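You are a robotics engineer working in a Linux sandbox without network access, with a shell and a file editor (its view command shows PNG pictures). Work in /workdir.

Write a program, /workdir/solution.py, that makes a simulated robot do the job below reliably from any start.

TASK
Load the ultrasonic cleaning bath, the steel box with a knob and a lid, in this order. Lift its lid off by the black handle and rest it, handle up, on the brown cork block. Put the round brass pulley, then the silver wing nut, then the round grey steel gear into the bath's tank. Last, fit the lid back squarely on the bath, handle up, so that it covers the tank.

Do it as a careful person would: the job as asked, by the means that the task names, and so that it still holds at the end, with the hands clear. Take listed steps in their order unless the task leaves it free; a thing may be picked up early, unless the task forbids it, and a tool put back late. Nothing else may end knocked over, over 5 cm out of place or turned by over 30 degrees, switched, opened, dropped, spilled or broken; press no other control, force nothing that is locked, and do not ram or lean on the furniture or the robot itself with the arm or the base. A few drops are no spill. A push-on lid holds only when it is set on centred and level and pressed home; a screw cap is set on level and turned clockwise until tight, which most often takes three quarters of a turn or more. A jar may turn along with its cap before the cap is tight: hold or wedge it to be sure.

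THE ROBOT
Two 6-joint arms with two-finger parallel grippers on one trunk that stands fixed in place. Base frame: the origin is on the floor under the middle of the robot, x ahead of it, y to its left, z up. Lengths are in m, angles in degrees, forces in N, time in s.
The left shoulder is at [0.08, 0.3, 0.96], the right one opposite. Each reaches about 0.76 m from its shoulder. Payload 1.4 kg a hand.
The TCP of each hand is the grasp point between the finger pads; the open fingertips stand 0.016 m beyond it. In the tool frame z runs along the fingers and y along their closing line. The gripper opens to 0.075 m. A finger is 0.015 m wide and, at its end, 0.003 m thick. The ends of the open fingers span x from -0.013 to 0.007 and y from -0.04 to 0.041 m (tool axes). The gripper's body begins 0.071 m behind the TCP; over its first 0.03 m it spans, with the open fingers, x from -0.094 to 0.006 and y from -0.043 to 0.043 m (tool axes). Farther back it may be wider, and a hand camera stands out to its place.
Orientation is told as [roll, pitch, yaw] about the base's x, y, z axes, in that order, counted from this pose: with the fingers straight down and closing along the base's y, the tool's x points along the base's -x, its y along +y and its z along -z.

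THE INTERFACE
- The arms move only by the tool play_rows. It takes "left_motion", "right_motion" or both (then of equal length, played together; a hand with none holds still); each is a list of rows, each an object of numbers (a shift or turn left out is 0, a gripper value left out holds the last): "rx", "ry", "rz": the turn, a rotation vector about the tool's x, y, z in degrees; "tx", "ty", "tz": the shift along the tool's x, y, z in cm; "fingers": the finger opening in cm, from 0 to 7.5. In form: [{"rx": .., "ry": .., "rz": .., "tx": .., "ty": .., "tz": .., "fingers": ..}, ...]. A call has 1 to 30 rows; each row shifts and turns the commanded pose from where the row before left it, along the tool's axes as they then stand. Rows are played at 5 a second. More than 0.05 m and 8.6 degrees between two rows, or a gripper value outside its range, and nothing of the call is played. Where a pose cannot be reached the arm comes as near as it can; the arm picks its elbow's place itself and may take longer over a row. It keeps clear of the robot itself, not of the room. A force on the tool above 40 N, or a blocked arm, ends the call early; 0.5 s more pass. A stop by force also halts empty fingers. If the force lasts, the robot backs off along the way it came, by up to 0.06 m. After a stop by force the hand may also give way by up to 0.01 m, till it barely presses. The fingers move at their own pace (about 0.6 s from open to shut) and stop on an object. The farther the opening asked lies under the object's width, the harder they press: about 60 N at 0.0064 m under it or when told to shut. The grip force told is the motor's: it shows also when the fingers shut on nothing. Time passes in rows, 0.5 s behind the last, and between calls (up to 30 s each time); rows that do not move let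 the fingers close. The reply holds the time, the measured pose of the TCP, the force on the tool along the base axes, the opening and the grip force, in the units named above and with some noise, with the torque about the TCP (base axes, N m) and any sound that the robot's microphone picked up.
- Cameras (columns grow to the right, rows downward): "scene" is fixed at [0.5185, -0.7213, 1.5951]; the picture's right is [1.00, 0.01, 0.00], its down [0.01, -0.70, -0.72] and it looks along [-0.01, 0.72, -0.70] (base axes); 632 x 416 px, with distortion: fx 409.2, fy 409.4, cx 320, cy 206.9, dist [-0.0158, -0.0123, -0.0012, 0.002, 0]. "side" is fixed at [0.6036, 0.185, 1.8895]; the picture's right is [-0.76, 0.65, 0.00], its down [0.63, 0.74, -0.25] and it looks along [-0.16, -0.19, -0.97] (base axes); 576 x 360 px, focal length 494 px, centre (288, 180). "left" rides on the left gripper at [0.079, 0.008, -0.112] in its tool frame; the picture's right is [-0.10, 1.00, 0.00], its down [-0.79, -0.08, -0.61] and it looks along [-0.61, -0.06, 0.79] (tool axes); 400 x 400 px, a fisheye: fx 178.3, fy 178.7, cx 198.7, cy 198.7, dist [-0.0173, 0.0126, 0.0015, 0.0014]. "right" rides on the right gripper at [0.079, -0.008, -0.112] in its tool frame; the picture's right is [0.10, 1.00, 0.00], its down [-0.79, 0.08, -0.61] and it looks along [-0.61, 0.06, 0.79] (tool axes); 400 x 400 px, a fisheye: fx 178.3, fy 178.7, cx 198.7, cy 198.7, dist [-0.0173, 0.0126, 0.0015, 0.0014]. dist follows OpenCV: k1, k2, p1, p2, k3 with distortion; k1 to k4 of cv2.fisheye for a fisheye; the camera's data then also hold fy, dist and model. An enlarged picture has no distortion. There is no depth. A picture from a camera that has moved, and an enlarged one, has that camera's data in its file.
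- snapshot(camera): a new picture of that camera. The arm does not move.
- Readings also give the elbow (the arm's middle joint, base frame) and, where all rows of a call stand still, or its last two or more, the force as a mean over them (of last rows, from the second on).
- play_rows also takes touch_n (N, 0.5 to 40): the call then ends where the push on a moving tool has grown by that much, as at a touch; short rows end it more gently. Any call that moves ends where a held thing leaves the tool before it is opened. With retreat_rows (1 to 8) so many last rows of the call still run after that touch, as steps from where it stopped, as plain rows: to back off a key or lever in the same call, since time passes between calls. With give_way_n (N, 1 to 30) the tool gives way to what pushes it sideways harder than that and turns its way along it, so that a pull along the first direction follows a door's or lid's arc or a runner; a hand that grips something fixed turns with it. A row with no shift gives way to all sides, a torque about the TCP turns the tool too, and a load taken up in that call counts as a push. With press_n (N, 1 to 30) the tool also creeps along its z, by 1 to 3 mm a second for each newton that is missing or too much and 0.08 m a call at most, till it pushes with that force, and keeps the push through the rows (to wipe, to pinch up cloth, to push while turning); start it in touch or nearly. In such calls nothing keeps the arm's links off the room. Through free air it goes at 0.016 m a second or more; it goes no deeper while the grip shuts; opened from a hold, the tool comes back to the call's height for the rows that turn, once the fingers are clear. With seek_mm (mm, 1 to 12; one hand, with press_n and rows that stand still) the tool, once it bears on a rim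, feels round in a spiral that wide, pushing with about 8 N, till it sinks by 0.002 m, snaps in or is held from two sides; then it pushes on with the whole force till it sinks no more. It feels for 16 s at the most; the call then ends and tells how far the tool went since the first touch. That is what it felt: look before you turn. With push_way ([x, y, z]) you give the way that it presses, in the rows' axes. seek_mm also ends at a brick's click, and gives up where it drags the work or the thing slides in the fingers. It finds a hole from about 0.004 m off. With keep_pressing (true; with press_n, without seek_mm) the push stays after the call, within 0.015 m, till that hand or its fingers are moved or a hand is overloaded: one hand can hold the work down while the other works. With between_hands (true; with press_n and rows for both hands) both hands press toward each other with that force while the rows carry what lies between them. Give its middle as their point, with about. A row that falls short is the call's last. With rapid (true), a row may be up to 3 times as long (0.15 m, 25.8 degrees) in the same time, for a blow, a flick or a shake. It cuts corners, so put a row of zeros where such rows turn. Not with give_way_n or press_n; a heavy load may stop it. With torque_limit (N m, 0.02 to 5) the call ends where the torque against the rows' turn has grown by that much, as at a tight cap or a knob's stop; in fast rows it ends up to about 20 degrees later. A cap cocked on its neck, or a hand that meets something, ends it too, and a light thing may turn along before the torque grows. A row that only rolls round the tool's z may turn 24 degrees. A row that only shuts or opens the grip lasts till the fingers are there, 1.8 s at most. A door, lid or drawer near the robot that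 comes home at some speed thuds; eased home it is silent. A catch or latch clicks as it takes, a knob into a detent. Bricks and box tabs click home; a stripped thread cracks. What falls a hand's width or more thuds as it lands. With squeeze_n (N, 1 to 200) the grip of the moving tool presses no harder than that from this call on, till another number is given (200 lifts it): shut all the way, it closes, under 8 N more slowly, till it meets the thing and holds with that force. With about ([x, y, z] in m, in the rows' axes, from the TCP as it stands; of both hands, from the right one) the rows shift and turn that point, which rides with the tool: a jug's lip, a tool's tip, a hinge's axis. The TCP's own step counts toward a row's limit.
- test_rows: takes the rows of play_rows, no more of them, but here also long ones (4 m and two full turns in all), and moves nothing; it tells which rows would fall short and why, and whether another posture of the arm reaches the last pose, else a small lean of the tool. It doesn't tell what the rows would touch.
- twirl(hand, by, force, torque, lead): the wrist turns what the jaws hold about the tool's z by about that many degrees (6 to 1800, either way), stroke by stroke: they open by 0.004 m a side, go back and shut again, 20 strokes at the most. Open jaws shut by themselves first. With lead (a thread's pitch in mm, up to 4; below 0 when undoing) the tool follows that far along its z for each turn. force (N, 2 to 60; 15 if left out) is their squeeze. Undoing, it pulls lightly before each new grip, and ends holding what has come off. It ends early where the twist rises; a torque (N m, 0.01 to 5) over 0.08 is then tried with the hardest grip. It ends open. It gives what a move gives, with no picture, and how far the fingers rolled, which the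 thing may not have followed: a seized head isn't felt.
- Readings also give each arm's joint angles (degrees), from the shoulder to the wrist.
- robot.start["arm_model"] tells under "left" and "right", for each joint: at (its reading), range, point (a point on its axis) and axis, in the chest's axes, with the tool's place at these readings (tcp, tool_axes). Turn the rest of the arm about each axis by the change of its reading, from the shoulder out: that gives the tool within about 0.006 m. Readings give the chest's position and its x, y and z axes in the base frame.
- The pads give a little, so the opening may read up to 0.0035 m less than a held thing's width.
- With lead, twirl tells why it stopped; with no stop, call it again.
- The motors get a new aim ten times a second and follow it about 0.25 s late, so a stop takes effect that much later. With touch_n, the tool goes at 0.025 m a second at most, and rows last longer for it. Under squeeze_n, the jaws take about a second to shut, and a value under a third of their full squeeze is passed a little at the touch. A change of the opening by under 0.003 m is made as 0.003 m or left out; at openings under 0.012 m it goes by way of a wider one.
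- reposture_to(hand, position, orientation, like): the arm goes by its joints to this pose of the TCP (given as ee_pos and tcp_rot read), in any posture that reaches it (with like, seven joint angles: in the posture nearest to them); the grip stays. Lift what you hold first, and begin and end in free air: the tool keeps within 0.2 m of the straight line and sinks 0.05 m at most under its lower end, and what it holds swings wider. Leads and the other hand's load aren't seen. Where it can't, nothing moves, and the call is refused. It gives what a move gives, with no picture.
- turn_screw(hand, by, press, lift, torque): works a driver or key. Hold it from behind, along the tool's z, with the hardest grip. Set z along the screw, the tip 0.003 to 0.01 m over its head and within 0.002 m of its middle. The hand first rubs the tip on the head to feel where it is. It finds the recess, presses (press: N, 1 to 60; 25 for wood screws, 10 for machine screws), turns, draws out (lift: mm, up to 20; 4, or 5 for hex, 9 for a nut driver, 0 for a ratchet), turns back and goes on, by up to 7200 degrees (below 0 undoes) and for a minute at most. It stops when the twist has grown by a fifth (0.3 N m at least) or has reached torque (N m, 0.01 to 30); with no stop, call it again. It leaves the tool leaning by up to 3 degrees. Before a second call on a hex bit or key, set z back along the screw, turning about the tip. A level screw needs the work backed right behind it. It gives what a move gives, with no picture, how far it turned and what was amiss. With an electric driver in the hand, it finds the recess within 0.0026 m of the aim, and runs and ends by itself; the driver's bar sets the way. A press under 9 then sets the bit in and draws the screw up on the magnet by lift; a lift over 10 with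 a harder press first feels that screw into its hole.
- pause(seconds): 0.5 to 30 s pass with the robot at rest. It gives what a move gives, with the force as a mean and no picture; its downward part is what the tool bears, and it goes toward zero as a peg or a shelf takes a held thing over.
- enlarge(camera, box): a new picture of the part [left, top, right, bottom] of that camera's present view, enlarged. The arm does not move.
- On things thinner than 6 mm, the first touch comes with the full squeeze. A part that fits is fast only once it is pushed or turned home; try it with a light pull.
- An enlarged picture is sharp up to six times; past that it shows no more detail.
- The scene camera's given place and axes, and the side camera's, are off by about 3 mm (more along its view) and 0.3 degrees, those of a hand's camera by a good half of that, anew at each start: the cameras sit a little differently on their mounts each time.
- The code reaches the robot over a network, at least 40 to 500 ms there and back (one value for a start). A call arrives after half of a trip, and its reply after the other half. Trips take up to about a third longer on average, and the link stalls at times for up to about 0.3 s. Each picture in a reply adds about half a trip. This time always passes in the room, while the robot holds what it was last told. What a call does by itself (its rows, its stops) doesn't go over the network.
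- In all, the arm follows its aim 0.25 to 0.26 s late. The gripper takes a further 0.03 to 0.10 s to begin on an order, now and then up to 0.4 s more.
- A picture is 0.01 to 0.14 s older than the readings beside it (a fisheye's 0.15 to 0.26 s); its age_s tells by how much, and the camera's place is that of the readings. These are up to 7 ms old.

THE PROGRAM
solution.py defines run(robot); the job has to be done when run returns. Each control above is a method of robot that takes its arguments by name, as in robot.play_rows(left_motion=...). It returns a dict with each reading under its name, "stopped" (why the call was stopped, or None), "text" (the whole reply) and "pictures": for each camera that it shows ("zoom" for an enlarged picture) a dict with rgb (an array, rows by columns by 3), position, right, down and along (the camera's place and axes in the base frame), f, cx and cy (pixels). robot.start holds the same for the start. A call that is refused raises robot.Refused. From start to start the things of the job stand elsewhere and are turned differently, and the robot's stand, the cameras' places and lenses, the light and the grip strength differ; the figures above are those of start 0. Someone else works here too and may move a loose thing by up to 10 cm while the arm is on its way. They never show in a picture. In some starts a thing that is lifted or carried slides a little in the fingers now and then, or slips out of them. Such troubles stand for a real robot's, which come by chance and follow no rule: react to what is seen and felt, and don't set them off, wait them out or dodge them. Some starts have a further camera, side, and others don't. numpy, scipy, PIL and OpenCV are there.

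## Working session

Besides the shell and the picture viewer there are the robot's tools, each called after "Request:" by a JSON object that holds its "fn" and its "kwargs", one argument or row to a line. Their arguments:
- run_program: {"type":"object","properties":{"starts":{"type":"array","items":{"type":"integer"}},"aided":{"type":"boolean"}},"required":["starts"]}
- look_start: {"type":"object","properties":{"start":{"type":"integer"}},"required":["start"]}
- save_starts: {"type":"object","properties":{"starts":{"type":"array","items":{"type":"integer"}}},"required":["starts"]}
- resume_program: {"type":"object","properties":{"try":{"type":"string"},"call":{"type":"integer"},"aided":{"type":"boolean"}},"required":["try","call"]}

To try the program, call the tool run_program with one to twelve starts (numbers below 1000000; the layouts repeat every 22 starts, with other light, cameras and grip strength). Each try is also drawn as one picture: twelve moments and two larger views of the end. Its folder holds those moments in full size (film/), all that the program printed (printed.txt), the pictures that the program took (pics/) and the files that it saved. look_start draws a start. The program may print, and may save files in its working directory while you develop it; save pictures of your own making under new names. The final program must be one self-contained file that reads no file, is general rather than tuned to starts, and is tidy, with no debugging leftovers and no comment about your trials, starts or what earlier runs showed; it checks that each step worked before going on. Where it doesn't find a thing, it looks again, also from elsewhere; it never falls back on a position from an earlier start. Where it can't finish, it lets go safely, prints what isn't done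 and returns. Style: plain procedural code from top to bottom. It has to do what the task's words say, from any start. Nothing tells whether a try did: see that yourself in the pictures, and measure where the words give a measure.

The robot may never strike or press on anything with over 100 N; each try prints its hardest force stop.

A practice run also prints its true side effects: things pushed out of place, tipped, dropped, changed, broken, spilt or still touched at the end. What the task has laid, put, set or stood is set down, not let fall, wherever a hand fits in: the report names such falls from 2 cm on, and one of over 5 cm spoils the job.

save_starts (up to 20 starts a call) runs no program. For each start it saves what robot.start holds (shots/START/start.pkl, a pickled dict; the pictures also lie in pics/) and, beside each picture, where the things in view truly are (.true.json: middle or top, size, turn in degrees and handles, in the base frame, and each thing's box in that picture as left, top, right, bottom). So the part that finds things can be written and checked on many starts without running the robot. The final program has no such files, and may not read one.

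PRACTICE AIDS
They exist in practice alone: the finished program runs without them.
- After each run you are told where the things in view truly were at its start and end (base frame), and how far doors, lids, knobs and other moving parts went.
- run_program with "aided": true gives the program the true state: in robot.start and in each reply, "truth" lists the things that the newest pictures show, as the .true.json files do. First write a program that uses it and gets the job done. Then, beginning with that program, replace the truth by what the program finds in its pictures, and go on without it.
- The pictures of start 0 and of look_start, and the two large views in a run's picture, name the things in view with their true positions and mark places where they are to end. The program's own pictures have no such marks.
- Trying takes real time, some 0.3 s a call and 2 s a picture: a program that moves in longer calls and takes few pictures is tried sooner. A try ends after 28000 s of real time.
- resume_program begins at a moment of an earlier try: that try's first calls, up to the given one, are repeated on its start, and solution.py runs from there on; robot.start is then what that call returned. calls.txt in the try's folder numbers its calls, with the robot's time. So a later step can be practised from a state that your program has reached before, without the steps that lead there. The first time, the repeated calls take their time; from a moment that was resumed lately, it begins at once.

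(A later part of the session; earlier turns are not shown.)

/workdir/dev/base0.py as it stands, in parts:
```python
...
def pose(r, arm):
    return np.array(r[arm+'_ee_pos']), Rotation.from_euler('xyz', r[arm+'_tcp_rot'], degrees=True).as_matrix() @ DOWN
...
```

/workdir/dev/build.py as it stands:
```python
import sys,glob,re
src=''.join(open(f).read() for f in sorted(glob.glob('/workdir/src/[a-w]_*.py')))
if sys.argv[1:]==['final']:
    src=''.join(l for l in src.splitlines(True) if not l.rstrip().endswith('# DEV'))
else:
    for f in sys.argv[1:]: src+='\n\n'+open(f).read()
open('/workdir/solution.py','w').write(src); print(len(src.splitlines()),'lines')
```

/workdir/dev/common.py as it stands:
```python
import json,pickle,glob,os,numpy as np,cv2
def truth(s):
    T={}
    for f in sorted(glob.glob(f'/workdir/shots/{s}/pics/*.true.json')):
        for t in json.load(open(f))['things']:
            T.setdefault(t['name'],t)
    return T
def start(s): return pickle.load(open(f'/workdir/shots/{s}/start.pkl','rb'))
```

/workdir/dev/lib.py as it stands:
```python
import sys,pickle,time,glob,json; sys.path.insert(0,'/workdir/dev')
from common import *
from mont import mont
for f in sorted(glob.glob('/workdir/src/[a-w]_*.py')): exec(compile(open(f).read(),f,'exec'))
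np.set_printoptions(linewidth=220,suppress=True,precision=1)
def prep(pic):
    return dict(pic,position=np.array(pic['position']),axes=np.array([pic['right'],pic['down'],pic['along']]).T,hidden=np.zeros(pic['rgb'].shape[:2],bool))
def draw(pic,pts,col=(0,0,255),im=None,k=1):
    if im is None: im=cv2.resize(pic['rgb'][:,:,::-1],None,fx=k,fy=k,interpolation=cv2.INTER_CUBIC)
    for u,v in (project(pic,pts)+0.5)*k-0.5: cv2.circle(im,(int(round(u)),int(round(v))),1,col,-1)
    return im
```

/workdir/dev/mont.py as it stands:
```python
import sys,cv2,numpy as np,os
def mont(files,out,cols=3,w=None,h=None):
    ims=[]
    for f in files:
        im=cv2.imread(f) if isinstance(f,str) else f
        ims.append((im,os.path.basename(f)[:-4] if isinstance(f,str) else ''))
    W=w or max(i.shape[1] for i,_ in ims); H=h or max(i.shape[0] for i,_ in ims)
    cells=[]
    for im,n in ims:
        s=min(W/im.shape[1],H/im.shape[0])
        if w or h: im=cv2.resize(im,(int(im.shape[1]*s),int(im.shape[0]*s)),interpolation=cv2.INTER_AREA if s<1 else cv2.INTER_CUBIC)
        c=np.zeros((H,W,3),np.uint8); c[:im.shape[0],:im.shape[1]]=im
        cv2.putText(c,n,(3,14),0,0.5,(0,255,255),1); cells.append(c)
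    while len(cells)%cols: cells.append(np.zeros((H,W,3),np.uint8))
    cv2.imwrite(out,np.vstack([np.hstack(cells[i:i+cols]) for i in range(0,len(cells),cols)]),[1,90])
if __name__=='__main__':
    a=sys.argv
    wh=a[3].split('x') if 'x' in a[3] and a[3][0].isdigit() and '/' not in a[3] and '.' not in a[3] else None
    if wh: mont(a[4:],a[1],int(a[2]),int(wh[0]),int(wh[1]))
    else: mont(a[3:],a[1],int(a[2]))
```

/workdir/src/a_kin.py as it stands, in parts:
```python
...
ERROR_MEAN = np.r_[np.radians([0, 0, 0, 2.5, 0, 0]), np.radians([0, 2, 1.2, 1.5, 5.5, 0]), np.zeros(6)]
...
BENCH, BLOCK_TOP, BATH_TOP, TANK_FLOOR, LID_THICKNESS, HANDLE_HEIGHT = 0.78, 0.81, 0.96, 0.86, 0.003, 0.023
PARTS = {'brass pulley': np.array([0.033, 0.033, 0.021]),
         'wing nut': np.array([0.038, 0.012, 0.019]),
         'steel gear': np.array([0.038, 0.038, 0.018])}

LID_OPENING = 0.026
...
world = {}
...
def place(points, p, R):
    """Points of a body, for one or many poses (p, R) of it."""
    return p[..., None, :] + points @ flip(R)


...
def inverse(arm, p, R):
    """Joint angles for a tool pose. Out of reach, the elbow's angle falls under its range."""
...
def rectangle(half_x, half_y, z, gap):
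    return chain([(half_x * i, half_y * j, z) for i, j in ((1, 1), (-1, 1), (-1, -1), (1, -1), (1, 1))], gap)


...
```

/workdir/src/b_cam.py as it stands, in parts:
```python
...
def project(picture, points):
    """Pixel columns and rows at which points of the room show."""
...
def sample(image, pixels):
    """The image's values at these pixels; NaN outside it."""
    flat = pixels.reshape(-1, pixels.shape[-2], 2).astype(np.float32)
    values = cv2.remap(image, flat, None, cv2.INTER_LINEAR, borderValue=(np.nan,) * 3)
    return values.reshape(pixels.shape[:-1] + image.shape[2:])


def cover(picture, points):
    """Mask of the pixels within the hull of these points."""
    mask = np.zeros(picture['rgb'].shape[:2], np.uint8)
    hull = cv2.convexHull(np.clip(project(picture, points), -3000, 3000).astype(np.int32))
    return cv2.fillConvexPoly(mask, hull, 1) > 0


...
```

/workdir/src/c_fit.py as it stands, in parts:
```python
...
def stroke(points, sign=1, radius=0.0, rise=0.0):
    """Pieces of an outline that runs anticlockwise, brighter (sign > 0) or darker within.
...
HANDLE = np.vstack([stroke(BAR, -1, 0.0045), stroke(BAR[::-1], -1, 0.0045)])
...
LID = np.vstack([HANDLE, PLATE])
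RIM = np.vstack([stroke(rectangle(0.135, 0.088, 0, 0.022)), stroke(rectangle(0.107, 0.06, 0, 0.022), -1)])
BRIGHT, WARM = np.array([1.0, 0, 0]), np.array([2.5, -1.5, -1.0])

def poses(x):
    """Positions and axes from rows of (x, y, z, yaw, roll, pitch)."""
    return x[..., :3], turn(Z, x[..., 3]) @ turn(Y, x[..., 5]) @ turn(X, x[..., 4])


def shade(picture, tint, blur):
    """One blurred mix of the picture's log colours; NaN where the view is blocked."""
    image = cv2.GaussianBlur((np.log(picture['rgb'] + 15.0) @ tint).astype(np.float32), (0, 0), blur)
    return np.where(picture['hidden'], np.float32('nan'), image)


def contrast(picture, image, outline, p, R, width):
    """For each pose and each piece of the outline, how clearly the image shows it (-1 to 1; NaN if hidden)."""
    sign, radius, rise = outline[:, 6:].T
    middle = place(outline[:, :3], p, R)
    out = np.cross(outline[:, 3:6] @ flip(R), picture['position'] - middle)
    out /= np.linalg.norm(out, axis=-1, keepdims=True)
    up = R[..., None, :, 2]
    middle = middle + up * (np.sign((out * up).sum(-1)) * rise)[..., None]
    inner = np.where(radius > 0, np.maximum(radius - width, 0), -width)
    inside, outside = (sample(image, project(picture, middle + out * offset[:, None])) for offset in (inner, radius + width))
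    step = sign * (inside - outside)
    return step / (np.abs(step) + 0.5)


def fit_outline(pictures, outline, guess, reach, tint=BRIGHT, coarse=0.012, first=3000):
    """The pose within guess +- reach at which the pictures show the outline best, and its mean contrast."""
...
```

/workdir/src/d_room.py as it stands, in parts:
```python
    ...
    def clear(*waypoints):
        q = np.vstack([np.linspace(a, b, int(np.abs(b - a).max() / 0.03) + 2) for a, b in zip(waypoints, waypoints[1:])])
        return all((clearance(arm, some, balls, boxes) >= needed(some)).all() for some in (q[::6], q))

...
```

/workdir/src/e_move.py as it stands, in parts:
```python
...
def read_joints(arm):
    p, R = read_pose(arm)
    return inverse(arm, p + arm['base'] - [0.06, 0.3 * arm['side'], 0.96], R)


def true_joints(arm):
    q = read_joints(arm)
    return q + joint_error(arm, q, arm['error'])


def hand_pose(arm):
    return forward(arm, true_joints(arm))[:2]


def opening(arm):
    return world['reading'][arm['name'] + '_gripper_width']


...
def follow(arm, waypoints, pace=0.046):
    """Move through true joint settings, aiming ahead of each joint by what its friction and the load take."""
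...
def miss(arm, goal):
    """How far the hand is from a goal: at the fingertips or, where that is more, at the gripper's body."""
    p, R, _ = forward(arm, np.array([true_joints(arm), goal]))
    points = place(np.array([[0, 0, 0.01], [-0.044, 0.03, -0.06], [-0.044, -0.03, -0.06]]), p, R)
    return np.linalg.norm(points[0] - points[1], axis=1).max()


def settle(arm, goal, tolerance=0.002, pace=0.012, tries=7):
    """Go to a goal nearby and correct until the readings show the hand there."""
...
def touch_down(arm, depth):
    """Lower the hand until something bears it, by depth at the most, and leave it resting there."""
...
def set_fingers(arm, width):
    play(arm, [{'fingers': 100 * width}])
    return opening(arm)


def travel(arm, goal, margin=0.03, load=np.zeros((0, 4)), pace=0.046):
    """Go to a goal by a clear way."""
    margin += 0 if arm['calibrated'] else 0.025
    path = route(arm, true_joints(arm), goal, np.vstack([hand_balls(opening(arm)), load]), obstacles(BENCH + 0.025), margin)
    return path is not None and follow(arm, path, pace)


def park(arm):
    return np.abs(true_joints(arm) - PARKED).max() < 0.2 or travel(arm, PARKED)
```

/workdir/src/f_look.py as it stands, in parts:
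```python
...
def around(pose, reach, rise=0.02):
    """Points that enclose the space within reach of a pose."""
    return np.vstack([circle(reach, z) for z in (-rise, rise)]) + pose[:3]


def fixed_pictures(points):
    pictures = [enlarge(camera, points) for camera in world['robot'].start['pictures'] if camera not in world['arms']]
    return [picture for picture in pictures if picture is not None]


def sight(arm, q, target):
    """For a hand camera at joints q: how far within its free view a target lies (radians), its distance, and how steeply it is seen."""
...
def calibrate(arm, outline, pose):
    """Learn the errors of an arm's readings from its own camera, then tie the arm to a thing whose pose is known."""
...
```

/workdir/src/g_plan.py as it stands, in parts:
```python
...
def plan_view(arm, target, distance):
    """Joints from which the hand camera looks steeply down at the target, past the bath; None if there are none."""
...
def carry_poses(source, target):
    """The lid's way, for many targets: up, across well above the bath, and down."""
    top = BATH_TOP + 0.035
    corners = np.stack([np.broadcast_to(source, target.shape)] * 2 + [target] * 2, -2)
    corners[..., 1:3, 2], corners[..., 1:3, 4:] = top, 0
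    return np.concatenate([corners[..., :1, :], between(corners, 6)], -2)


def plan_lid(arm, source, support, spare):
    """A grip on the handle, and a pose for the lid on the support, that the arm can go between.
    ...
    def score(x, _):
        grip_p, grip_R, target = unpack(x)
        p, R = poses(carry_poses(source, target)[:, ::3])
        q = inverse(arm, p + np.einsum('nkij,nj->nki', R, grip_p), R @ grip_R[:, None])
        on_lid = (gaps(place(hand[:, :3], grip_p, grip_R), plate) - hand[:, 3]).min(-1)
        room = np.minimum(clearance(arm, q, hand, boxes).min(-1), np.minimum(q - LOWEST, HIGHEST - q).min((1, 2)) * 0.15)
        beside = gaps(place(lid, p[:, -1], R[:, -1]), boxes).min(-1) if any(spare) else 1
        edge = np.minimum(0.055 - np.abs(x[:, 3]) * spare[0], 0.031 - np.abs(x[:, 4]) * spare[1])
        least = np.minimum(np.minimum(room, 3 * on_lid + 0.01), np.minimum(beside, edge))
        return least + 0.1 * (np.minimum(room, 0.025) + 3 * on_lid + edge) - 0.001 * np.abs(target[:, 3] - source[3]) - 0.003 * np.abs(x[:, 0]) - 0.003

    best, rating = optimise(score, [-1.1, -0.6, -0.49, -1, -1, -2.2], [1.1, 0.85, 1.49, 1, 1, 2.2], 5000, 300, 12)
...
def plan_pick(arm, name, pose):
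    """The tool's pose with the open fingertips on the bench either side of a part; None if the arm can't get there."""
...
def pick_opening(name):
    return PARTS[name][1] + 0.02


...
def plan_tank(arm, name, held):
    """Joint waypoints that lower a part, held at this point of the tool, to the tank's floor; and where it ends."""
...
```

```bash
cd /workdir; python3 - <<'E'
s=open('src/g_plan.py').read()
s=s.replace("""        return least + 0.1 * (np.minimum(room, 0.025) + 3 * on_lid + edge) - 0.001 * np.abs(target[:, 3] - source[3]) - 0.003 * np.abs(x[:, 0]) - 0.003
""","""        off_middle = np.linalg.norm(x[:, 3:5] * spare, axis=1)
        return (np.minimum(least, 0.015) + 0.1 * (np.minimum(room, 0.025) + 3 * on_lid - off_middle)
                - 0.0005 * np.abs(target[:, 3] - source[3]) - 0.003 * np.abs(x[:, 0]))
""")
open('src/g_plan.py','w').write(s)
s=open('src/c_fit.py').read()
s=s.replace("BRIGHT, WARM = np.array([1.0, 0, 0]), np.array([2.5, -1.5, -1.0])","""BLOCK = stroke(rectangle(0.055, 0.031, -0.015, 0.008), rise=0.015)
BRIGHT, WARM, NOT_GREEN = np.array([[1.0, 0, 0], [2.5, -1.5, -1], [2, -1, 0]])""")
open('src/c_fit.py','w').write(s)
E
cat > src/h_find.py <<'E'


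# ---------------------------------------------------------------- finding things

def look_at(arm, target, distance):
    """Bring the hand camera over a target; False if it can't get there."""
    q = plan_view(arm, target, distance)
    return q is not None and travel(arm, q)


def hide_bath(picture):
    outline = place(rectangle(0.138, 0.094, 0, 0.02), *poses(world['bath'] * [1, 1, 0, 1, 0, 0]))
    picture['hidden'] = picture['hidden'] | cover(picture, np.vstack([outline + BENCH * Z, outline + BATH_TOP * Z]))
    return picture


def find_closed_bath():
    """The lid's pose on the bath, from the fixed camera that shows it best; that camera is the reference from then on."""
    fits = {camera: fit_outline([snapshot(camera)], LID, [0.52, 0, BATH_TOP + LID_THICKNESS, 0, 0, 0], [0.28, 0.42, 0, 1.7, 0, 0], first=50000)
            for camera in world['fixed']}
    world['reference'] = max(fits, key=lambda camera: fits[camera][1])
    lid, score = fits[world['reference']]
    return lid if score > 0.25 else None


def refit(outline, pose, reach=0.02):
    """A flat thing's pose near a guess, from an enlarged picture of the reference camera, and how clearly it shows."""
    picture = enlarge(world['reference'], around(pose, 0.16 + reach))
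    return fit_outline([picture], outline, pose, [reach, reach, 0, 4 * reach, 0, 0], first=6000)


def find_block(arm):
    """The pose of the block's top: roughly from the fixed cameras, else by looking round the bath; then from right above."""
    bath, guesses = world['bath'], []
    for picture in fixed_pictures(around(bath + [0, 0.25, BLOCK_TOP - BATH_TOP, 0, 0, 0], 0.28)):
        guesses.append(fit_outline([hide_bath(picture)], BLOCK, [bath[0] - 0.04, bath[1] + 0.28, BLOCK_TOP, 0, 0, 0],
                                   [0.15, 0.2, 0, 1.7, 0, 0], WARM, first=15000))
    print('  block guesses', [(g[:2] * 1000, round(s, 2)) for g, s in guesses])  # DEV
    spots = [guess[:3] for guess, score in sorted(guesses, key=lambda fit: -fit[1]) if score > 0.4]
    for spot in spots[:1] + [np.r_[bath[:2] + shift, BLOCK_TOP] for shift in ((-0.05, 0.26), (0, 0.4), (-0.15, 0.1), (-0.05, -0.26))]:
        if not look_at(arm, spot, 0.24):
            continue
        block, score = fit_outline([hide_bath(snapshot(arm['name']))], BLOCK, np.r_[spot, 0, 0, 0], [0.15, 0.15, 0, 1.7, 0, 0], WARM, first=15000)
        print('  block', block[:4] * [1000, 1000, 1000, 57.3], round(score, 2))  # DEV
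        if score > 0.45:
            return block
    return None


def find_lid(arm):
    """The lid's pose as the arm's own camera sees it: near its last place, or wherever a fixed camera finds it."""
    for attempt in range(3):
        lid = world['lid']
        if attempt:
            fits = [fit_outline([snapshot(camera)], LID, np.r_[lid[:2], 0.88, 0, 0, 0], [0.25, 0.35, 0.1, 1.7, 0.2, 0.2], first=100000)
                    for camera in world['fixed']]
            lid = max(fits, key=lambda fit: fit[1])[0]
        if not look_at(arm, lid[:3], 0.26):
            continue
        picture = snapshot(arm['name'])
        lid, score = fit_outline([picture], LID, lid * [1, 1, 1, 1, 0, 0], [0.11, 0.11, 0, 0.6, 0, 0], first=10000)
        free, free_score = fit_outline([picture], LID, lid, [0.03, 0.03, 0.03, 0.1, 0.35, 0.35], first=10000)
        print('  lid', lid[:4] * [1000, 1000, 1000, 57.3], round(score, 2), (free - lid) * [1000, 1000, 1000, 57.3, 57.3, 57.3], round(free_score, 2))  # DEV
        if free_score > 0.25:
            world['lid'] = free if np.abs(free[4:]).max() > 0.07 and free_score > score + 0.05 else lid
            return world['lid']
    return None


def patches(picture, middle, reach):
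    """The small things that stand out from the green mat round a point, as seen from above in millimetres."""
    steps = np.arange(-reach, reach, 0.001)
    ground = np.stack([*np.meshgrid(middle[0] + steps, middle[1] + steps), np.full((len(steps),) * 2, middle[2])], -1)
    pixels = project(picture, ground)
    blur = max(0.5, 0.0004 * picture['f'] / np.linalg.norm(picture['position'] - middle))
    stark, warm = (sample(shade(picture, tint, blur), pixels) for tint in (NOT_GREEN, X - Z))
    mask = np.uint8(stark > np.nanpercentile(stark, 35) + 0.7) if np.isfinite(stark).any() else np.zeros(stark.shape, np.uint8)
    mask = cv2.morphologyEx(mask, cv2.MORPH_CLOSE, cv2.getStructuringElement(cv2.MORPH_ELLIPSE, (5, 5)))
    found = []
    for contour in cv2.findContours(mask, cv2.RETR_EXTERNAL, cv2.CHAIN_APPROX_NONE)[0]:
        inside = cv2.drawContours(np.zeros_like(mask), [contour], 0, 1, -1) > 0
        if 40 < inside.sum() < 2200:
            rows, columns = np.nonzero(inside)
            axes = np.linalg.eigh(np.cov(columns, rows))[1]
            width, length = np.ptp(np.c_[columns, rows] @ axes, axis=0) + 1
            box = cv2.minAreaRect(contour)[1]
            found.append({'pose': np.r_[ground[rows, columns].mean(0), np.arctan2(axes[1, 1], axes[0, 1]), 0, 0], 'length': length, 'width': width,
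                          'fill': cv2.contourArea(cv2.convexHull(contour)) / max(box[0] * box[1], 1), 'area': inside.sum(), 'warm': np.nanmedian(warm[inside])})
    return found


def unlikeness(name, patch):
    """How much a patch differs from the part: under 1 for a good likeness."""
    length, width, area, warm = {'brass pulley': (35, 34, 930, 0.75), 'wing nut': (37, 13, 230, 0.05), 'steel gear': (38, 37, 1030, 0.05)}[name]
    square = 0 if name == 'wing nut' else max(patch['fill'] - 0.83, 0) / 0.06
    return np.linalg.norm([np.log(patch['length'] / length) / 0.35, np.log(patch['width'] / width) / 0.45, np.log(patch['area'] / area) / 0.9,
                           (patch['warm'] - warm) / 0.35, square])


def likeliest(name, pictures, middle, reach):
    """The patches that might be the part, best first."""
    found = [patch for picture in pictures if picture is not None for patch in patches(hide_bath(picture), middle, reach)]
    return sorted((patch for patch in found if unlikeness(name, patch) < 2.2), key=lambda patch: unlikeness(name, patch))


def bench_spots():
    """Middles of the stretches of bench along the bath's front, nearest to its right first."""
    return [np.r_[world['bath'][:2] + shift, BENCH + 0.008] for shift in ((-0.02, -0.26), (-0.12, -0.1), (0, -0.45), (-0.12, 0.15), (-0.02, 0.35))]


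def survey_parts():
    """Note where the fixed cameras show the parts that are still to be loaded."""
    middle = bench_spots()[0]
    pictures = fixed_pictures(around(middle, 0.3))
    for name in world['waiting']:
        found = likeliest(name, pictures, middle, 0.3)
        world.pop(name, None)
        if found:
            world[name] = found[0]['pose']
        print('  survey', name, [(p['pose'][:2] * 1000, round(unlikeness(name, p), 1)) for p in found[:3]])  # DEV


def find_part(arm, name):
    """The part's pose from right above, and the camera's place; None if it isn't seen at its noted place nor along the bench."""
    for spot in ([world[name][:3]] if name in world else []) + bench_spots():
        if not look_at(arm, spot, 0.2):
            continue
        for patch in likeliest(name, [snapshot(arm['name'])], spot, 0.18)[:2]:
            middle = patch['pose'][:3]
            if sight(arm, true_joints(arm)[None], middle)[2][0] < 0.9 and not look_at(arm, middle, 0.2):
                continue
            picture = enlarge(arm['name'], around(middle, 0.035, 0.01))
            found = likeliest(name, [picture], middle, 0.04)
            print('  close', name, [(p['pose'][:4] * [1000, 1000, 1000, 57.3], p['length'].round(), p['width'].round(), p['area'], round(p['warm'], 2), round(p['fill'], 2), round(unlikeness(name, p), 1)) for p in found[:1]])  # DEV
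            if found and unlikeness(name, found[0]) < 1.3:
                world[name] = found[0]['pose']
                return picture['position']
    return None


def cross_rays(pose, cameras, points):
    """The pose, shifted to where a ray from afar and a surer one from nearby meet, at about its own height."""
    weights, total = [np.outer(Z, Z) / 0.003 ** 2], Z * pose[2] / 0.003 ** 2
    for camera, point, spread in zip(cameras, points, (0.002, 0.0007)):
        ray = (point - camera) / np.linalg.norm(point - camera)
        weights.append((np.eye(3) - np.outer(ray, ray)) / spread ** 2)
        total = total + weights[-1] @ point
    return np.r_[np.linalg.solve(sum(weights), total), pose[3:]]
E
cat > src/i_job.py <<'E'


# ---------------------------------------------------------------- handling the lid

def line_to(arm, p, R, count=4):
    """Joint waypoints for a straight run of the hand to a pose."""
    start, start_R = hand_pose(arm)
    share = np.linspace(0, 1, count + 1)[1:, None]
    twist = Rotation.from_matrix(R @ start_R.T).as_rotvec()
    return inverse(arm, start + share * (p - start), Rotation.from_rotvec(share * twist).as_matrix() @ start_R)


def go_straight(arm, p, R, tolerance=0.002):
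    waypoints = line_to(arm, p, R)
    return follow(arm, waypoints, 0.015) and settle(arm, waypoints[-1], tolerance)


def stand_off(R):
    """The way to back off from the handle: within the fingers' plane, between upward and along the fingers."""
    way = Z - R[:, 1] * R[2, 1] - R[:, 2]
    return way / np.linalg.norm(way)


def hand_on(lid, grip):
    p, R = poses(lid)
    return p + R @ grip[0], R @ grip[1]


def holds_handle(arm):
    return 0.004 < opening(arm) < 0.014


def grasp_lid(arm, grip):
    """Close the hand on the handle. Returns the grip as it came out, or None."""
    lid = world['lid']
    p, R = hand_on(lid, grip)
    set_fingers(arm, LID_OPENING)
    near = inverse(arm, p + 0.055 * stand_off(R), R)
    if not (travel(arm, near) and settle(arm, near, 0.003)):
        return None
    picture = snapshot(arm['name'])
    seen, score = fit_outline([picture], LID, lid, [0.015, 0.015, 0, 0.06, 0, 0], coarse=0.006)
    handle, handle_score = fit_outline([picture], HANDLE, seen, [0.008, 0.008, 0, 0, 0, 0], coarse=0.004)
    print('  near lid', (seen - lid)[:4] * [1000, 1000, 1000, 57.3], round(score, 2), (handle - lid)[:2] * 1000, round(handle_score, 2))  # DEV
    if handle_score < 0.2:
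        return None
    across = R[:, 1] * ((handle - lid)[:3] @ R[:, 1])
    lid, p = lid + np.r_[across, 0, 0, 0], p + across
    if go_straight(arm, p + 0.02 * stand_off(R), R) and go_straight(arm, p, R, 0.0015):
        set_fingers(arm, 0)
        print('  grip', opening(arm), (hand_pose(arm)[0] - p) @ R * 1000)  # DEV
        if holds_handle(arm):
            (hand_p, hand_R), (lid_p, lid_R) = hand_pose(arm), poses(lid)
            hand_p = hand_p - R[:, 1] * ((hand_p - p) @ R[:, 1])
            return lid_R.T @ (hand_p - lid_p), lid_R.T @ hand_R
    release_lid(arm)
    return None


def release_lid(arm):
    set_fingers(arm, LID_OPENING)
    p, R = hand_pose(arm)
    go_straight(arm, p + 0.055 * stand_off(R), R, 0.006)


def carry_lid(arm, grip, target):
    """Carry the gripped lid over and rest it at the target. False if it leaves the hand or meets nothing there."""
    way = carry_poses(world['lid'], target[None])[0]
    lifted, above = way[6], way[12]
    for stage in (way[1:7], way[7:13], np.linspace(above, target + [0, 0, 0.012, 0, 0, 0], 6)[1:]):
        q = inverse(arm, *hand_on(stage, grip))
        follow(arm, q, 0.025)
        settle(arm, q[-1], 0.004, tries=4)
        world['lid'] = stage[-1]
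        print('  carry', opening(arm), round(miss(arm, q[-1]) * 1000, 1))  # DEV
        watch('carry', stage[-1], arm)  # DEV
        if not holds_handle(arm):
            return False
    settle(arm, q[-1], 0.002)
    follow(arm, [inverse(arm, *hand_on(target, grip))], 0.005)
    world['lid'] = target
    return touch_down(arm, 0.02)


def move_lid(arm, support, spare):
    """Take the lid from where it lies and rest it on the support."""
    plan = plan_lid(arm, world['lid'], support, spare)
    if plan is None:
        return False
    grip = grasp_lid(arm, plan[0])
    if grip is None:
        return False
    rested = carry_lid(arm, grip, plan[1])
    release_lid(arm)
    return rested


def lid_onto_block(arm):
    block = None
    for _ in range(4):
        if world['lid'][2] > BLOCK_TOP + 0.05:
            block = find_block(arm)
        if block is None:
            return False
        watch('block', block, arm)  # DEV
        move_lid(arm, block + [0, 0, LID_THICKNESS, 0, 0, 0], (0.04, 0.015))
        lid = find_lid(arm)
        watch('found', world['lid'], arm)  # DEV
        if lid is None:
            return False
        if abs(lid[2] - BLOCK_TOP) < 0.012 and not lid[4:].any():
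            return True
    return False


def lid_onto_bath(arm):
    for _ in range(4):
        if find_lid(arm) is None:
            return False
        watch('found', world['lid'], arm)  # DEV
        seat = world['bath'] + np.r_[world['lid offset'], LID_THICKNESS, 0, 0, 0]
        move_lid(arm, seat, (0, 0))
        park(arm)
        lid, score = refit(LID, seat, 0.03)
        print('  seat', (lid - seat)[:4] * [1000, 1000, 1000, 57.3], round(score, 2))  # DEV
        if score > 0.25 and np.linalg.norm((lid - seat)[:2]) < 0.007 and abs(lid[3] - seat[3]) < 0.05:
            return True
    return False


# ---------------------------------------------------------------- handling the parts

def holds_part(arm):
    return opening(arm) > 0.0012


def pick(arm, name):
    """Find a part and lift it. Returns where it is in the tool's axes, or None."""
    above = find_part(arm, name)
    plan = None if above is None else plan_pick(arm, name, world[name])
    if plan is None:
        return None
    (p, R), part = plan, world[name]
    set_fingers(arm, pick_opening(name))
    near = inverse(arm, p + 0.045 * Z, R)
    if not (travel(arm, near, 0.025) and settle(arm, near, 0.003)):
        return None
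    picture = enlarge(arm['name'], around(part, 0.03, 0.015))
    found = [] if picture is None else patches(picture, part[:3], 0.05)
    found = [patch for patch in found if patch['area'] > 150 and np.linalg.norm((patch['pose'] - part)[:2]) < 0.015]
    print('  near', [((q['pose'] - part)[:2] * 1000, q['area']) for q in found])  # DEV
    watch('near', part, arm, name)  # DEV
    if not found:
        return None
    seen = cross_rays(part, (above, picture['position']), (part[:3], max(found, key=lambda patch: patch['area'])['pose'][:3]))
    print('  crossed', (seen - part)[:3] * 1000)  # DEV
    p = p + (seen - part)[:3]
    go_straight(arm, p + 0.025 * Z, R)
    go_straight(arm, p + 0.004 * Z, R, 0.0015)
    touch_down(arm, 0.015)
    low_p, low_R = hand_pose(arm)
    held = low_R.T @ (np.r_[seen[:2], low_p[2] - p[2] + seen[2]] - low_p) * [1, 0, 1]
    set_fingers(arm, 0)
    print('  grip', opening(arm), (low_p - p) * 1000, held * 1000)  # DEV
    if not holds_part(arm):
        set_fingers(arm, pick_opening(name))
    go_straight(arm, p + 0.05 * Z, R, 0.006)
    watch('lifted', part, arm, name, held)  # DEV
    if not holds_part(arm) or opening(arm) > pick_opening(name) - 0.004:
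        return None
    del world[name]
    return held


def lower_into_tank(arm, name, held):
    """Carry a part to the tank's floor and let go there. False if it left the hand before."""
    plan = plan_tank(arm, name, held)
    if plan is None:
        return False
    way, end = plan
    if not travel(arm, way[0], 0.025, np.r_[held, 0.02][None], 0.035):
        return False
    settle(arm, way[0], 0.003)
    for k in (4, 7, 10, 12):
        watch('tank', np.r_[end, 0, 0, 0], arm, name, held)  # DEV
        if not holds_part(arm):
            break
        follow(arm, way[max(0, k - 3):k + 1] if k < 12 else way[11:], 0.012)
        settle(arm, way[k], 0.003, tries=3)
        print('  down', k, round(miss(arm, way[k]) * 1000, 1), opening(arm), world['reading'][arm['name'] + '_contact_force'])  # DEV
    watch('bottom', np.r_[end, 0, 0, 0], arm, name, held)  # DEV
    placed = holds_part(arm)
    set_fingers(arm, opening(arm) + 0.008)
    for k in (9, 5, 0):
        follow(arm, way[k:k + 4][::-1], 0.015)
        settle(arm, way[k], 0.004, tries=2)
    if placed:
        world['loaded'].append(end)
    return placed


def load(name):
    for _ in range(4):
        survey_parts()
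        arm = world['arms']['right' if world['bath'][1] < 0.15 or world['bath'][0] < 0.45 else 'left']
        if not (arm['calibrated'] or calibrate(arm, RIM, world['bath'])):
            return False
        held = pick(arm, name)
        if held is not None and lower_into_tank(arm, name, held):
            world['waiting'].remove(name)
            look_at(arm, world['loaded'][-1], 0.25); snapshot(arm['name']); enlarge(arm['name'], around(world['bath'] - [0, 0, 0.1, 0, 0, 0], 0.11))  # DEV
            watch('in', np.r_[world['loaded'][-1], 0, 0, 0], arm, name)  # DEV
            park(arm)
            return True
        park(arm)
    return False


# ---------------------------------------------------------------- the job

def run(robot):
    world.clear()
    world.update(robot=robot, reading=robot.start, arms={}, loaded=[], waiting=list(PARTS))
    world['log'] = []  # DEV
    for name, side in (('left', 1), ('right', -1)):
        arm = {'name': name, 'side': side, 'base': np.array([0.06, 0.3 * side, 0.96]), 'error': ERROR_MEAN, 'heading': np.zeros(6), 'calibrated': False}
        world['arms'][name], arm['aim'] = arm, read_joints(arm)
        prepare(robot.start['pictures'][name], arm)
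    world['fixed'] = [camera for camera in robot.start['pictures'] if camera not in world['arms']]
    left = world['arms']['left']

    world['bath'] = world['lid'] = find_closed_bath()
    for arm in world['arms'].values():
        park(arm)
    world['bath'] = world['lid'] = closed = refit(LID, world['lid'])[0]
    watch('closed', closed, left)  # DEV
    if not (calibrate(left, LID, closed) and lid_onto_block(left)):
        return print('FAIL lid to block')
    park(left)
    world['bath'], score = refit(RIM, closed - [0, 0, LID_THICKNESS, 0, 0, 0], 0.03)
    world['lid offset'] = (closed - world['bath'])[:2] / 2
    print('rim', (closed - world['bath'])[:4] * [1000, 1000, 1000, 57.3], round(score, 2))  # DEV
    for name in PARTS:
        print(name)  # DEV
        if not load(name):
            print('FAIL', name)
    print('lid back')  # DEV
    if not lid_onto_bath(left):
        print('FAIL lid to bath')
    park(left)
E
cat > dev/devtail.py <<'E'
import pickle as _pk, builtins as _b, time as _time
np.set_printoptions(linewidth=220,suppress=True,precision=1,legacy='1.25')
_L=open('dev.txt','w'); _P=[]; _SEEN={}
def print(*a):
    t=' '.join(map(str,a)); _L.write('[%d %.0f] '%(_N[0],world.get('reading',{}).get('time_s',0))+t+'\n'); _L.flush()
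    if t.startswith(('FAIL','STOP','Not done','SOUND','REACH','Done')): _b.print(t[:200])
_N=[0]
class _Robot:
    def __init__(s,r):
        s.r=r; s.start=r.start; s.Refused=r.Refused
        if world.get('noside'): r.start['pictures'].pop('side',None)
    def __getattr__(s,n):
        def f(**k):
            _N[0]+=1; r=getattr(s.r,n)(**k)
            for key in r:
                if 'sound' in key: print('SOUND',r[key])
                if 'reach' in key: print('REACH',key,r[key])
            for t in r.get('truth') or []:
                if t['name'] in ('bath lid','sanding block','ultrasonic bath',*PARTS):
                    o=_SEEN.get(t['name']); _SEEN[t['name']]=t
                    if o and t['name'] in ('sanding block','ultrasonic bath',*PARTS) and o['centre'][2]<0.8+0.1*(t['name'][0]=='u') and np.linalg.norm(np.subtract(o['centre'],t['centre'])[:2])>0.002 and abs(t['centre'][2]-o['centre'][2])<0.008: print('MOVED',t['name'],o['centre'],t['centre'],o['yaw'],t['yaw'])
            return r
        return f
_prepare=prepare
def prepare(picture,arm=None):
    p=_prepare(picture,arm); return p
_snapshot,_enlarge=snapshot,enlarge
def _keep(p,camera):
    if p is not None: _P.append(dict(p,call=_N[0],camera=camera,jpg=cv2.imencode('.png',p['rgb'])[1],rgb=None,hidden=np.packbits(p['hidden']),things={k:v.copy() for k,v in world.items() if isinstance(v,np.ndarray)},truth=dict(_SEEN)))
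    return p
def snapshot(camera): return _keep(_snapshot(camera),camera)
def enlarge(camera,points): return _keep(_enlarge(camera,points),camera)
def watch(tag,pose,arm,name=None,held=None):
    if 'truth' not in world['robot'].start: return
    if tag in ('carry','lifted','bottom'): _keep(_snapshot(arm['name']),arm['name'])
    name=name or ('sanding block' if tag=='block' else 'bath lid'); t=_SEEN.get(name)
    if t is None: return
    if held is not None: p,R=hand_pose(arm); pose=np.r_[p+R@held,0,0,0]
    c=np.array(t['centre'])-[0,0,{'bath lid':0.013,'sanding block':-0.015}.get(name,0)]
    print('    TRUE',tag,(c-pose[:3])*1000,'yaw %.0f'%((t['yaw']-np.degrees(pose[3])+90)%180-90),'tilt',t['tilt'],'z',t['centre'][2])
_run=run
def run(robot):
    t=_time.process_time()
    try: _run(_Robot(robot))
    finally:
        print('cpu',round(_time.process_time()-t),'drift',[np.degrees(a['aim']-read_joints(a)) for a in world['arms'].values()])
        _pk.dump(_P,open('pics.pkl','wb'))
E
python3 dev/build.py dev/devtail.py
```

```text
1175 lines
```

Request:
{"fn": "run_program", "kwargs": {
  "starts": [3],
  "aided": true
}}

```text
start 3: the program ran to its end; ended at 583 s after 246 calls; force stops 2, the hardest at 40 N; side effects: wing nut was let fall 3 cm into its place; picture: runs/010_start3/film.png
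truly, at the start (base frame, m): bath lid middle [0.54, -0.04, 0.976], turned -90.0 degrees; sanding block middle [0.495, 0.188, 0.795], turned -79.0 degrees; brass pulley middle [0.552, -0.378, 0.79], turned 32.0 degrees; wing nut middle [0.493, -0.28, 0.79], turned -11.0 degrees; steel gear middle [0.484, -0.378, 0.789], turned 103.0 degrees; ultrasonic bath middle [0.552, -0.04, 0.87], turned -90.0 degrees; ultrasonic bath power button middle [0.462, -0.135, 0.806], slid to -0.0 (shut 0.0, open 0.002); ultrasonic bath timer knob middle [0.456, -0.074, 0.812], turned to 0.0 degrees (shut 0.0, open 270.0); large screwdriver middle [0.544, 0.543, 0.792], turned -112.0 degrees; bath plug middle [0.652, -0.194, 0.8], turned -85.0 degrees; t-handle key middle [0.595, 0.485, 0.784], turned -35.0 degrees; bath cord middle [0.646, -0.145, 0.794]; digital scale tare button middle [0.709, -0.33, 0.799], slid to -0.0 (shut 0.0, open 0.002); sheet offcut middle [0.696, 0.405, 0.781], turned -90.0 degrees; small screwdriver middle [0.539, 0.606, 0.786], turned -128.0 degrees; black lever middle [0.605, 0.552, 0.787], turned -162.0 degrees
truly, at the end (base frame, m): bath lid middle [0.543, -0.036, 0.976], turned -90.0 degrees; sanding block middle [0.495, 0.188, 0.795], turned -79.0 degrees; brass pulley middle [0.554, -0.105, 0.85], turned 144.0 degrees; ultrasonic bath middle [0.552, -0.04, 0.87], turned -90.0 degrees; feed handwheel middle [0.462, 0.68, 0.815], turned to 0.0 degrees (shut 0.0, open 360.0); tailstock handwheel middle [0.526, 0.662, 0.883], turned to -0.0 degrees (shut 0.0, open 360.0); large screwdriver middle [0.544, 0.543, 0.792], turned -112.0 degrees; cross slide handwheel middle [0.384, 0.803, 0.827], turned to -0.0 degrees (shut 0.0, open 360.0);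 small screwdriver middle [0.539, 0.606, 0.786], turned -128.0 degrees; live centre middle [0.526, 0.756, 0.885], turned to 0.0 degrees (shut 0.0, open 360.0); cross slide middle [0.472, 0.793, 0.849], slid to -0.0 (shut -0.022, open 0.009); paper strip middle [0.44, 0.814, 0.788], its own corners [[0.433, 0.928, 0.788], [0.433, 0.701, 0.788], [0.446, 0.701, 0.788], [0.446, 0.928, 0.788]], 100% lying open; black lever middle [0.605, 0.552, 0.787], turned -162.0 degrees
truly, parts that move: ultrasonic bath power button slides from 0 (shut) to 2 (open) mm: -0 at the start, -0 to -0 on the way, -0 at the end; ultrasonic bath timer knob turns from 0 (shut) to 270 (open) degrees: 0 at the start, 0 to 0 on the way, 0 at the end; digital scale tare button slides from 0 (shut) to 2 (open) mm: -0 at the start, -0 to -0 on the way, -0 at the end; feed handwheel turns from 0 (shut) to 360 (open) degrees: 0 at the start, 0 to 0 on the way, 0 at the end; tailstock handwheel turns from 0 (shut) to 360 (open) degrees: -0 at the start, -0 to -0 on the way, -0 at the end; cross slide handwheel turns from 0 (shut) to 360 (open) degrees: -0 at the start, -0 to -0 on the way, -0 at the end; live centre turns from 0 (shut) to 360 (open) degrees: 0 at the start, 0 to 0 on the way, 0 at the end; cross slide slides from -22 (shut) to 9 (open) mm: -0 at the start, -0 to -0 on the way, -0 at the end
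STOP stopped in row 6 (left hand): the force on the tool passed its limit at 40 N (the readings are from after the stop); the commanded pose is now the measured one
STOP stopped in row 3 (left hand): the force on the tool passed its limit at 40 N (the readings are from after the stop); the commanded pose is now the measured one
```

```bash
cd /workdir; cat $(ls -d runs/* | tail -1)/dev.txt | cut -c1-220
```

```text
[5 12]     TRUE closed [-2.9  3.2  0. ] yaw 0 tilt 0 z 0.976
[23 56] calib left 540 0.34 [28.  -3.5 -0.4 -0.1] [ 0.1 -0.4  0.4  5.5 -0.5  2.7]
[25 56]   block guesses [(array([490.7, 191.4]), 0.28), (array([500.3, 188.4]), 0.5)]
[27 64]   block [494.9 181.8 810.  -79.6] 0.54
[27 64]     TRUE block [0.1 6.2 0. ] yaw 1 tilt 0 z 0.795
[27 64]   lid plan left 14.0 [ 6.2 48.7 92.4] [-12.    2.6]
[33 81]   near lid [  9.8 -11.7   0.    0.1] 0.23 [ 9.8 -7.7] 0.4
[41 98]   grip 0.0073 [ 0.2 -0.9 -0.2]
[43 102] STOP stopped in row 6 (left hand): the force on the tool passed its limit at 40 N (the readings are from after the stop); the commanded pose is now the measured one
[43 102]   carry 0.0073 24.3
[44 102]     TRUE carry [-19.9   8.2 -32. ] yaw 0 tilt 0 z 0.976
[47 115]   carry 0.0073 4.0
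[48 115]     TRUE carry [-3.3  5.9 -4. ] yaw 1 tilt 2 z 1.004
[50 121]   carry 0.0073 1.9
[51 121]     TRUE carry [ 1.7  4.9 -3. ] yaw -0 tilt 1 z 0.835
[54 129]   touch True 0.02 [ 5.6 -1.1 -1.9] [-2.4, 1.9, 6.5]
[59 141]   lid [510.7 193.1 813.    2.6] 0.46 [-0.1 -0.4  0.8 -0.1 -0.7  0.2] 0.46
[59 141]     TRUE found [-1.7  3.9 -0. ] yaw 0 tilt 0 z 0.826
[61 147] rim [-12.7  -2.8   3.   -0.1] 0.63
[61 147] brass pulley
[63 147]   survey brass pulley [(array([ 556.3, -380.1]), 0.9), (array([ 544.9, -376.9]), 1.1), (array([ 823.1, -490.3]), 1.5)]
[63 147]   survey wing nut [(array([ 494. , -280.6]), 0.9), (array([ 250.3, -146. ]), 1.2), (array([ 489. , -278.4]), 1.9)]
[63 147]   survey steel gear [(array([ 487.6, -379.3]), 0.2), (array([ 475.5, -376.5]), 0.7), (array([ 544.9, -376.9]), 1.0)]
[81 197] calib right 520 0.43 [11.6  2.4  8.3  1.3] [ 1.3 -0.4  0.8  1.6  1.3  1.2]
[84 205]   close brass pulley [(array([ 558.1, -380.9,  788. ,  139.3]), 37.0, 37.0, 1041, 0.55, 0.8, 0.6)]
[84 205]   pick plan right 21.9 [-160.3    0.     9.4]
[87 213]   near [(array([3.2, 2.7]), 1248)]
[87 213]     TRUE near [-6.1  2.9  2. ] yaw 73 tilt 0 z 0.79
[87 213]   crossed [1.6 2.8 2. ]
[99 237]   touch True 0.02 [ 0.3  0.9 -2.8] [1.1, 0.1, 6.4]
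[101 241]   grip 0.0323 [-0.1  1.1  1.9] [-4.2 -0.   9.3]
[104 246]     TRUE lifted [-8.6  1.6 -2.9] yaw 32 tilt 1 z 0.838
[104 246]   tank plan right [15.7 14.2 16.5 -5.5] [179.   -3.9  13. ] [61.9  5.3  4.4] [38. 28. 26. 20. 14. 13. 12.]
[106 257]     TRUE tank [-4.8 -2.5 -2.3] yaw -32 tilt 31 z 0.989
[108 263]   down 4 1.9 0.0323 [-6.5, -2.5, -3.7]
[108 263]     TRUE tank [-5.4 -2.1 -2.4] yaw -35 tilt 16 z 0.951
[109 266]   down 7 2.2 0.0323 [-6.2, -3.4, -2.5]
[109 266]     TRUE tank [-5.7 -2.1 -2. ] yaw -36 tilt 9 z 0.921
[111 271]   down 10 1.6 0.0323 [7.8, 2.4, 0.0]
[111 271]     TRUE tank [-7.6 -3.4 -4.9] yaw -36 tilt 5 z 0.888
[112 273]   down 12 2.6 0.0323 [7.7, 2.6, 0.6]
[113 273]     TRUE bottom [-5.  -2.3 -2.7] yaw -36 tilt 5 z 0.871
[125 297]     TRUE in [ -7.   -2.7 -24.9] yaw -36 tilt 0 z 0.85
[127 307] wing nut
[129 307]   survey wing nut [(array([ 494. , -280.6]), 0.9), (array([ 250. , -146.1]), 1.5), (array([328.4, -18.2]), 1.8)]
[129 307]   survey steel gear [(array([ 487.9, -378.9]), 0.2), (array([ 475.5, -376.4]), 0.7), (array([ 799.4, -125.5]), 1.1)]
[132 314]   close wing nut [(array([ 497.7, -280.5,  788. ,  170.3]), 40.0, 13.0, 195, 0.02, 0.63, 0.3)]
[132 314]   pick plan right 22.0 [-180.    -0.     8.5]
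[135 321]   near [(array([ 5.4, -0.4]), 229)]
[135 321]     TRUE near [-4.7  0.5  2. ] yaw -1 tilt 0 z 0.79
[135 321]   crossed [ 2.5 -0.2  3.6]
[143 337]   touch True 0.02 [-0.3  1.5 -4.1] [2.1, 0.0, 7.4]
[145 340] MOVED wing nut [0.493, -0.28, 0.79] [0.493, -0.278, 0.79] -11.0 -11.0
[145 341]   grip 0.0116 [-0.4  1.9  1. ] [-4.6 -0.   9.2]
[148 346]     TRUE lifted [-7.8  3.7 -3.4] yaw -11 tilt 0 z 0.839
[148 346]   tank plan right [15.5 13.5 16.1 -2.4] [180.3 -20.6  -0.2] [15.6 26.9  8.5] [38. 34. 26. 16. 15. 13. 12.]
[151 358]     TRUE tank [-3.3 -2.9 -2.2] yaw -84 tilt 42 z 0.99
[153 365]   down 4 0.8 0.0116 [3.4, 1.8, 2.7]
[153 365]     TRUE tank [-3.8 -2.  -2. ] yaw 88 tilt 28 z 0.95
[154 368]   down 7 1.5 0.0116 [-6.5, -4.7, -2.2]
[154 368]     TRUE tank [-4.1 -2.7 -1.7] yaw 87 tilt 24 z 0.924
[158 377]   down 10 2.0 0.0116 [-6.7, -4.2, -1.3]
[158 377]     TRUE tank [-5.6 -3.2 -2.5] yaw 86 tilt 24 z 0.895
[161 383]   down 12 2.2 0.0116 [-6.5, -4.3, -1.2]
[162 383]     TRUE bottom [-3.9 -3.4 -2.7] yaw 86 tilt 23 z 0.874
[169 398]     TRUE in [ 17.5  -9.1 -32. ] yaw -90 tilt 90 z 0.846
[171 409] steel gear
[173 409]   survey steel gear [(array([ 488.2, -378.8]), 0.2), (array([ 475.4, -376.6]), 0.7), (array([ 249.3, -145.7]), 1.5)]
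[176 415]   close steel gear [(array([ 489.9, -378.8,  788. ,   91.7]), 40.0, 40.0, 1126, 0.1, 0.79, 0.3)]
[176 415]   pick plan right 22.0 [-159.3   -0.     8.6]
[180 423]   near [(array([-0.3, -4.1]), 1225)]
[180 423]     TRUE near [-5.9  0.8  1. ] yaw 11 tilt 0 z 0.789
[180 423]   crossed [-1.  -2.1  2.6]
[184 432]   touch True 0.02 [ 0.9  0.5 -3.5] [2.8, -0.7, 8.2]
[186 436]   grip 0.0366 [0.6 1.2 2.6] [-4.7 -0.   9.2]
[189 441]     TRUE lifted [-6.8  2.5 -5.3] yaw -77 tilt 1 z 0.836
[189 441]   tank plan right [13.3 12.8 13.2 -9.1] [  1.8  -1.6 -22.5] [-30.   -2.4   8. ] [26. 20. 15. 10. 10.  9. 10.]
[191 451]     TRUE tank [-3.3  0.4 -3.1] yaw -70 tilt 37 z 0.987
[192 456]   down 4 2.7 0.0366 [-6.5, -2.5, -3.1]
[192 456]     TRUE tank [-5.   2.9 -3.4] yaw -84 tilt 31 z 0.949
[193 459]   down 7 2.0 0.0366 [-8.3, -2.4, -3.1]
[193 459]     TRUE tank [-7.4  1.8 -5.2] yaw 86 tilt 30 z 0.917
[194 462]   down 10 1.1 0.0366 [-9.5, -2.2, -1.9]
[194 462]     TRUE tank [-7.1  1.9 -5. ] yaw 81 tilt 31 z 0.89
[197 468]   down 12 1.8 0.0366 [-3.0, -0.3, -1.0]
[198 468]     TRUE bottom [-5.7  1.2 -4.4] yaw 80 tilt 31 z 0.874
[207 487]     TRUE in [ -6.1   6.4 -28. ] yaw 82 tilt 0 z 0.849
[208 495] lid back
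[210 500]   lid [509.2 190.4 813.    1.9] 0.45 [ 0.2 -0.1  0.8 -0.1  0.1  0.6] 0.45
[210 500]     TRUE found [-0.2  6.6 -0. ] yaw 1 tilt 0 z 0.826
[210 500]   lid plan left 14.7 [  7.5  48.7 -75.5] [-0. -0.]
[213 508]   near lid [3.6 1.9 0.  1. ] 0.28 [-3.8  1.3] 0.34
[218 518]   grip 0.0073 [-0.3  0.1  1.2]
[220 524]   carry 0.0073 1.6
[221 524]     TRUE carry [-3.2  4.6 -3. ] yaw 0 tilt 1 z 1.005
[225 538] STOP stopped in row 3 (left hand): the force on the tool passed its limit at 40 N (the readings are from after the stop); the commanded pose is now the measured one
[225 538]   carry 0.0073 26.6
[226 538]     TRUE carry [-19.3  10.8 -29. ] yaw -0 tilt 1 z 0.979
[228 543]   carry 0.0073 3.0
[229 543]     TRUE carry [-6.3  6.8 -6. ] yaw -0 tilt 3 z 0.982
[239 564]   touch True 0.025 [ 0.3  0.5 -7.1] [6.3, -2.0, 5.1]
[246 582]   seat [-3.2  6.   0.   0.5] 0.48
[246 582] cpu 21 drift [array([ 1.2, -0.3, -1.4,  1.6,  2.8,  0.6]), array([-0.9, -0.2,  0.3, -0.2, -0.6, -0.9])]
```

```bash
cd /workdir; cat >> dev/lib.py <<'E'
def pics(run):
    if not str(run).startswith('runs') : run=sorted(glob.glob(f'/workdir/runs/{run}*'))[-1]
    P=pickle.load(open(run+'/pics.pkl','rb'))
    for p in P:
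        p['rgb']=cv2.imdecode(p['jpg'],1); h,w=p['rgb'].shape[:2]; p['hidden']=np.unpackbits(p['hidden'])[:h*w].reshape(h,w)>0
    return P
def label(im,t):
    im=np.ascontiguousarray(im); cv2.putText(im,str(t),(4,14),0,0.5,(0,255,255),1); return im
def sheet(P,cols=4,w=400,h=400,lid=False,out='/workdir/dev/o.jpg'):
    ims=[]
    for p in P:
        im=p['rgb'][:,:,::-1].copy()
        if lid and 'lid' in p['things']: draw(p,place(LID[:,:3],*poses(p['things']['lid'])),im=im)
        ims.append(label(im,f"{p['call']} {p['camera']}"))
    mont(ims,out,cols,w,h)
E
cat > /tmp/a.py <<'E'
exec(open('/workdir/dev/lib.py').read())
P=pics('010'); print([(p['call'],p['camera'][0]) for p in P])
sheet([p for p in P if p['call'] in (33,213,48,51,59,87,135,113,124,125,168,169,206,207,162,198)],lid=True)
E
python3 /tmp/a.py
```

```text
[(1, 's'), (2, 's'), (5, 's'), (8, 'l'), (10, 'l'), (12, 'l'), (14, 'l'), (17, 'l'), (19, 'l'), (21, 'l'), (23, 'l'), (24, 's'), (25, 's'), (27, 'l'), (33, 'l'), (44, 'l'), (48, 'l'), (51, 'l'), (59, 'l'), (61, 's'), (62, 's'), (63, 's'), (66, 'r'), (68, 'r'), (70, 'r'), (73, 'r'), (75, 'r'), (77, 'r'), (79, 'r'), (81, 'r'), (83, 'r'), (84, 'r'), (87, 'r'), (104, 'r'), (113, 'r'), (124, 'r'), (125, 'r'), (128, 's'), (129, 's'), (131, 'r'), (132, 'r'), (135, 'r'), (148, 'r'), (162, 'r'), (168, 'r'), (169, 'r'), (172, 's'), (173, 's'), (175, 'r'), (176, 'r'), (180, 'r'), (189, 'r'), (198, 'r'), (206, 'r'), (207, 'r'), (210, 'l'), (213, 'l'), (221, 'l'), (226, 'l'), (229, 'l'), (246, 's')]
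```

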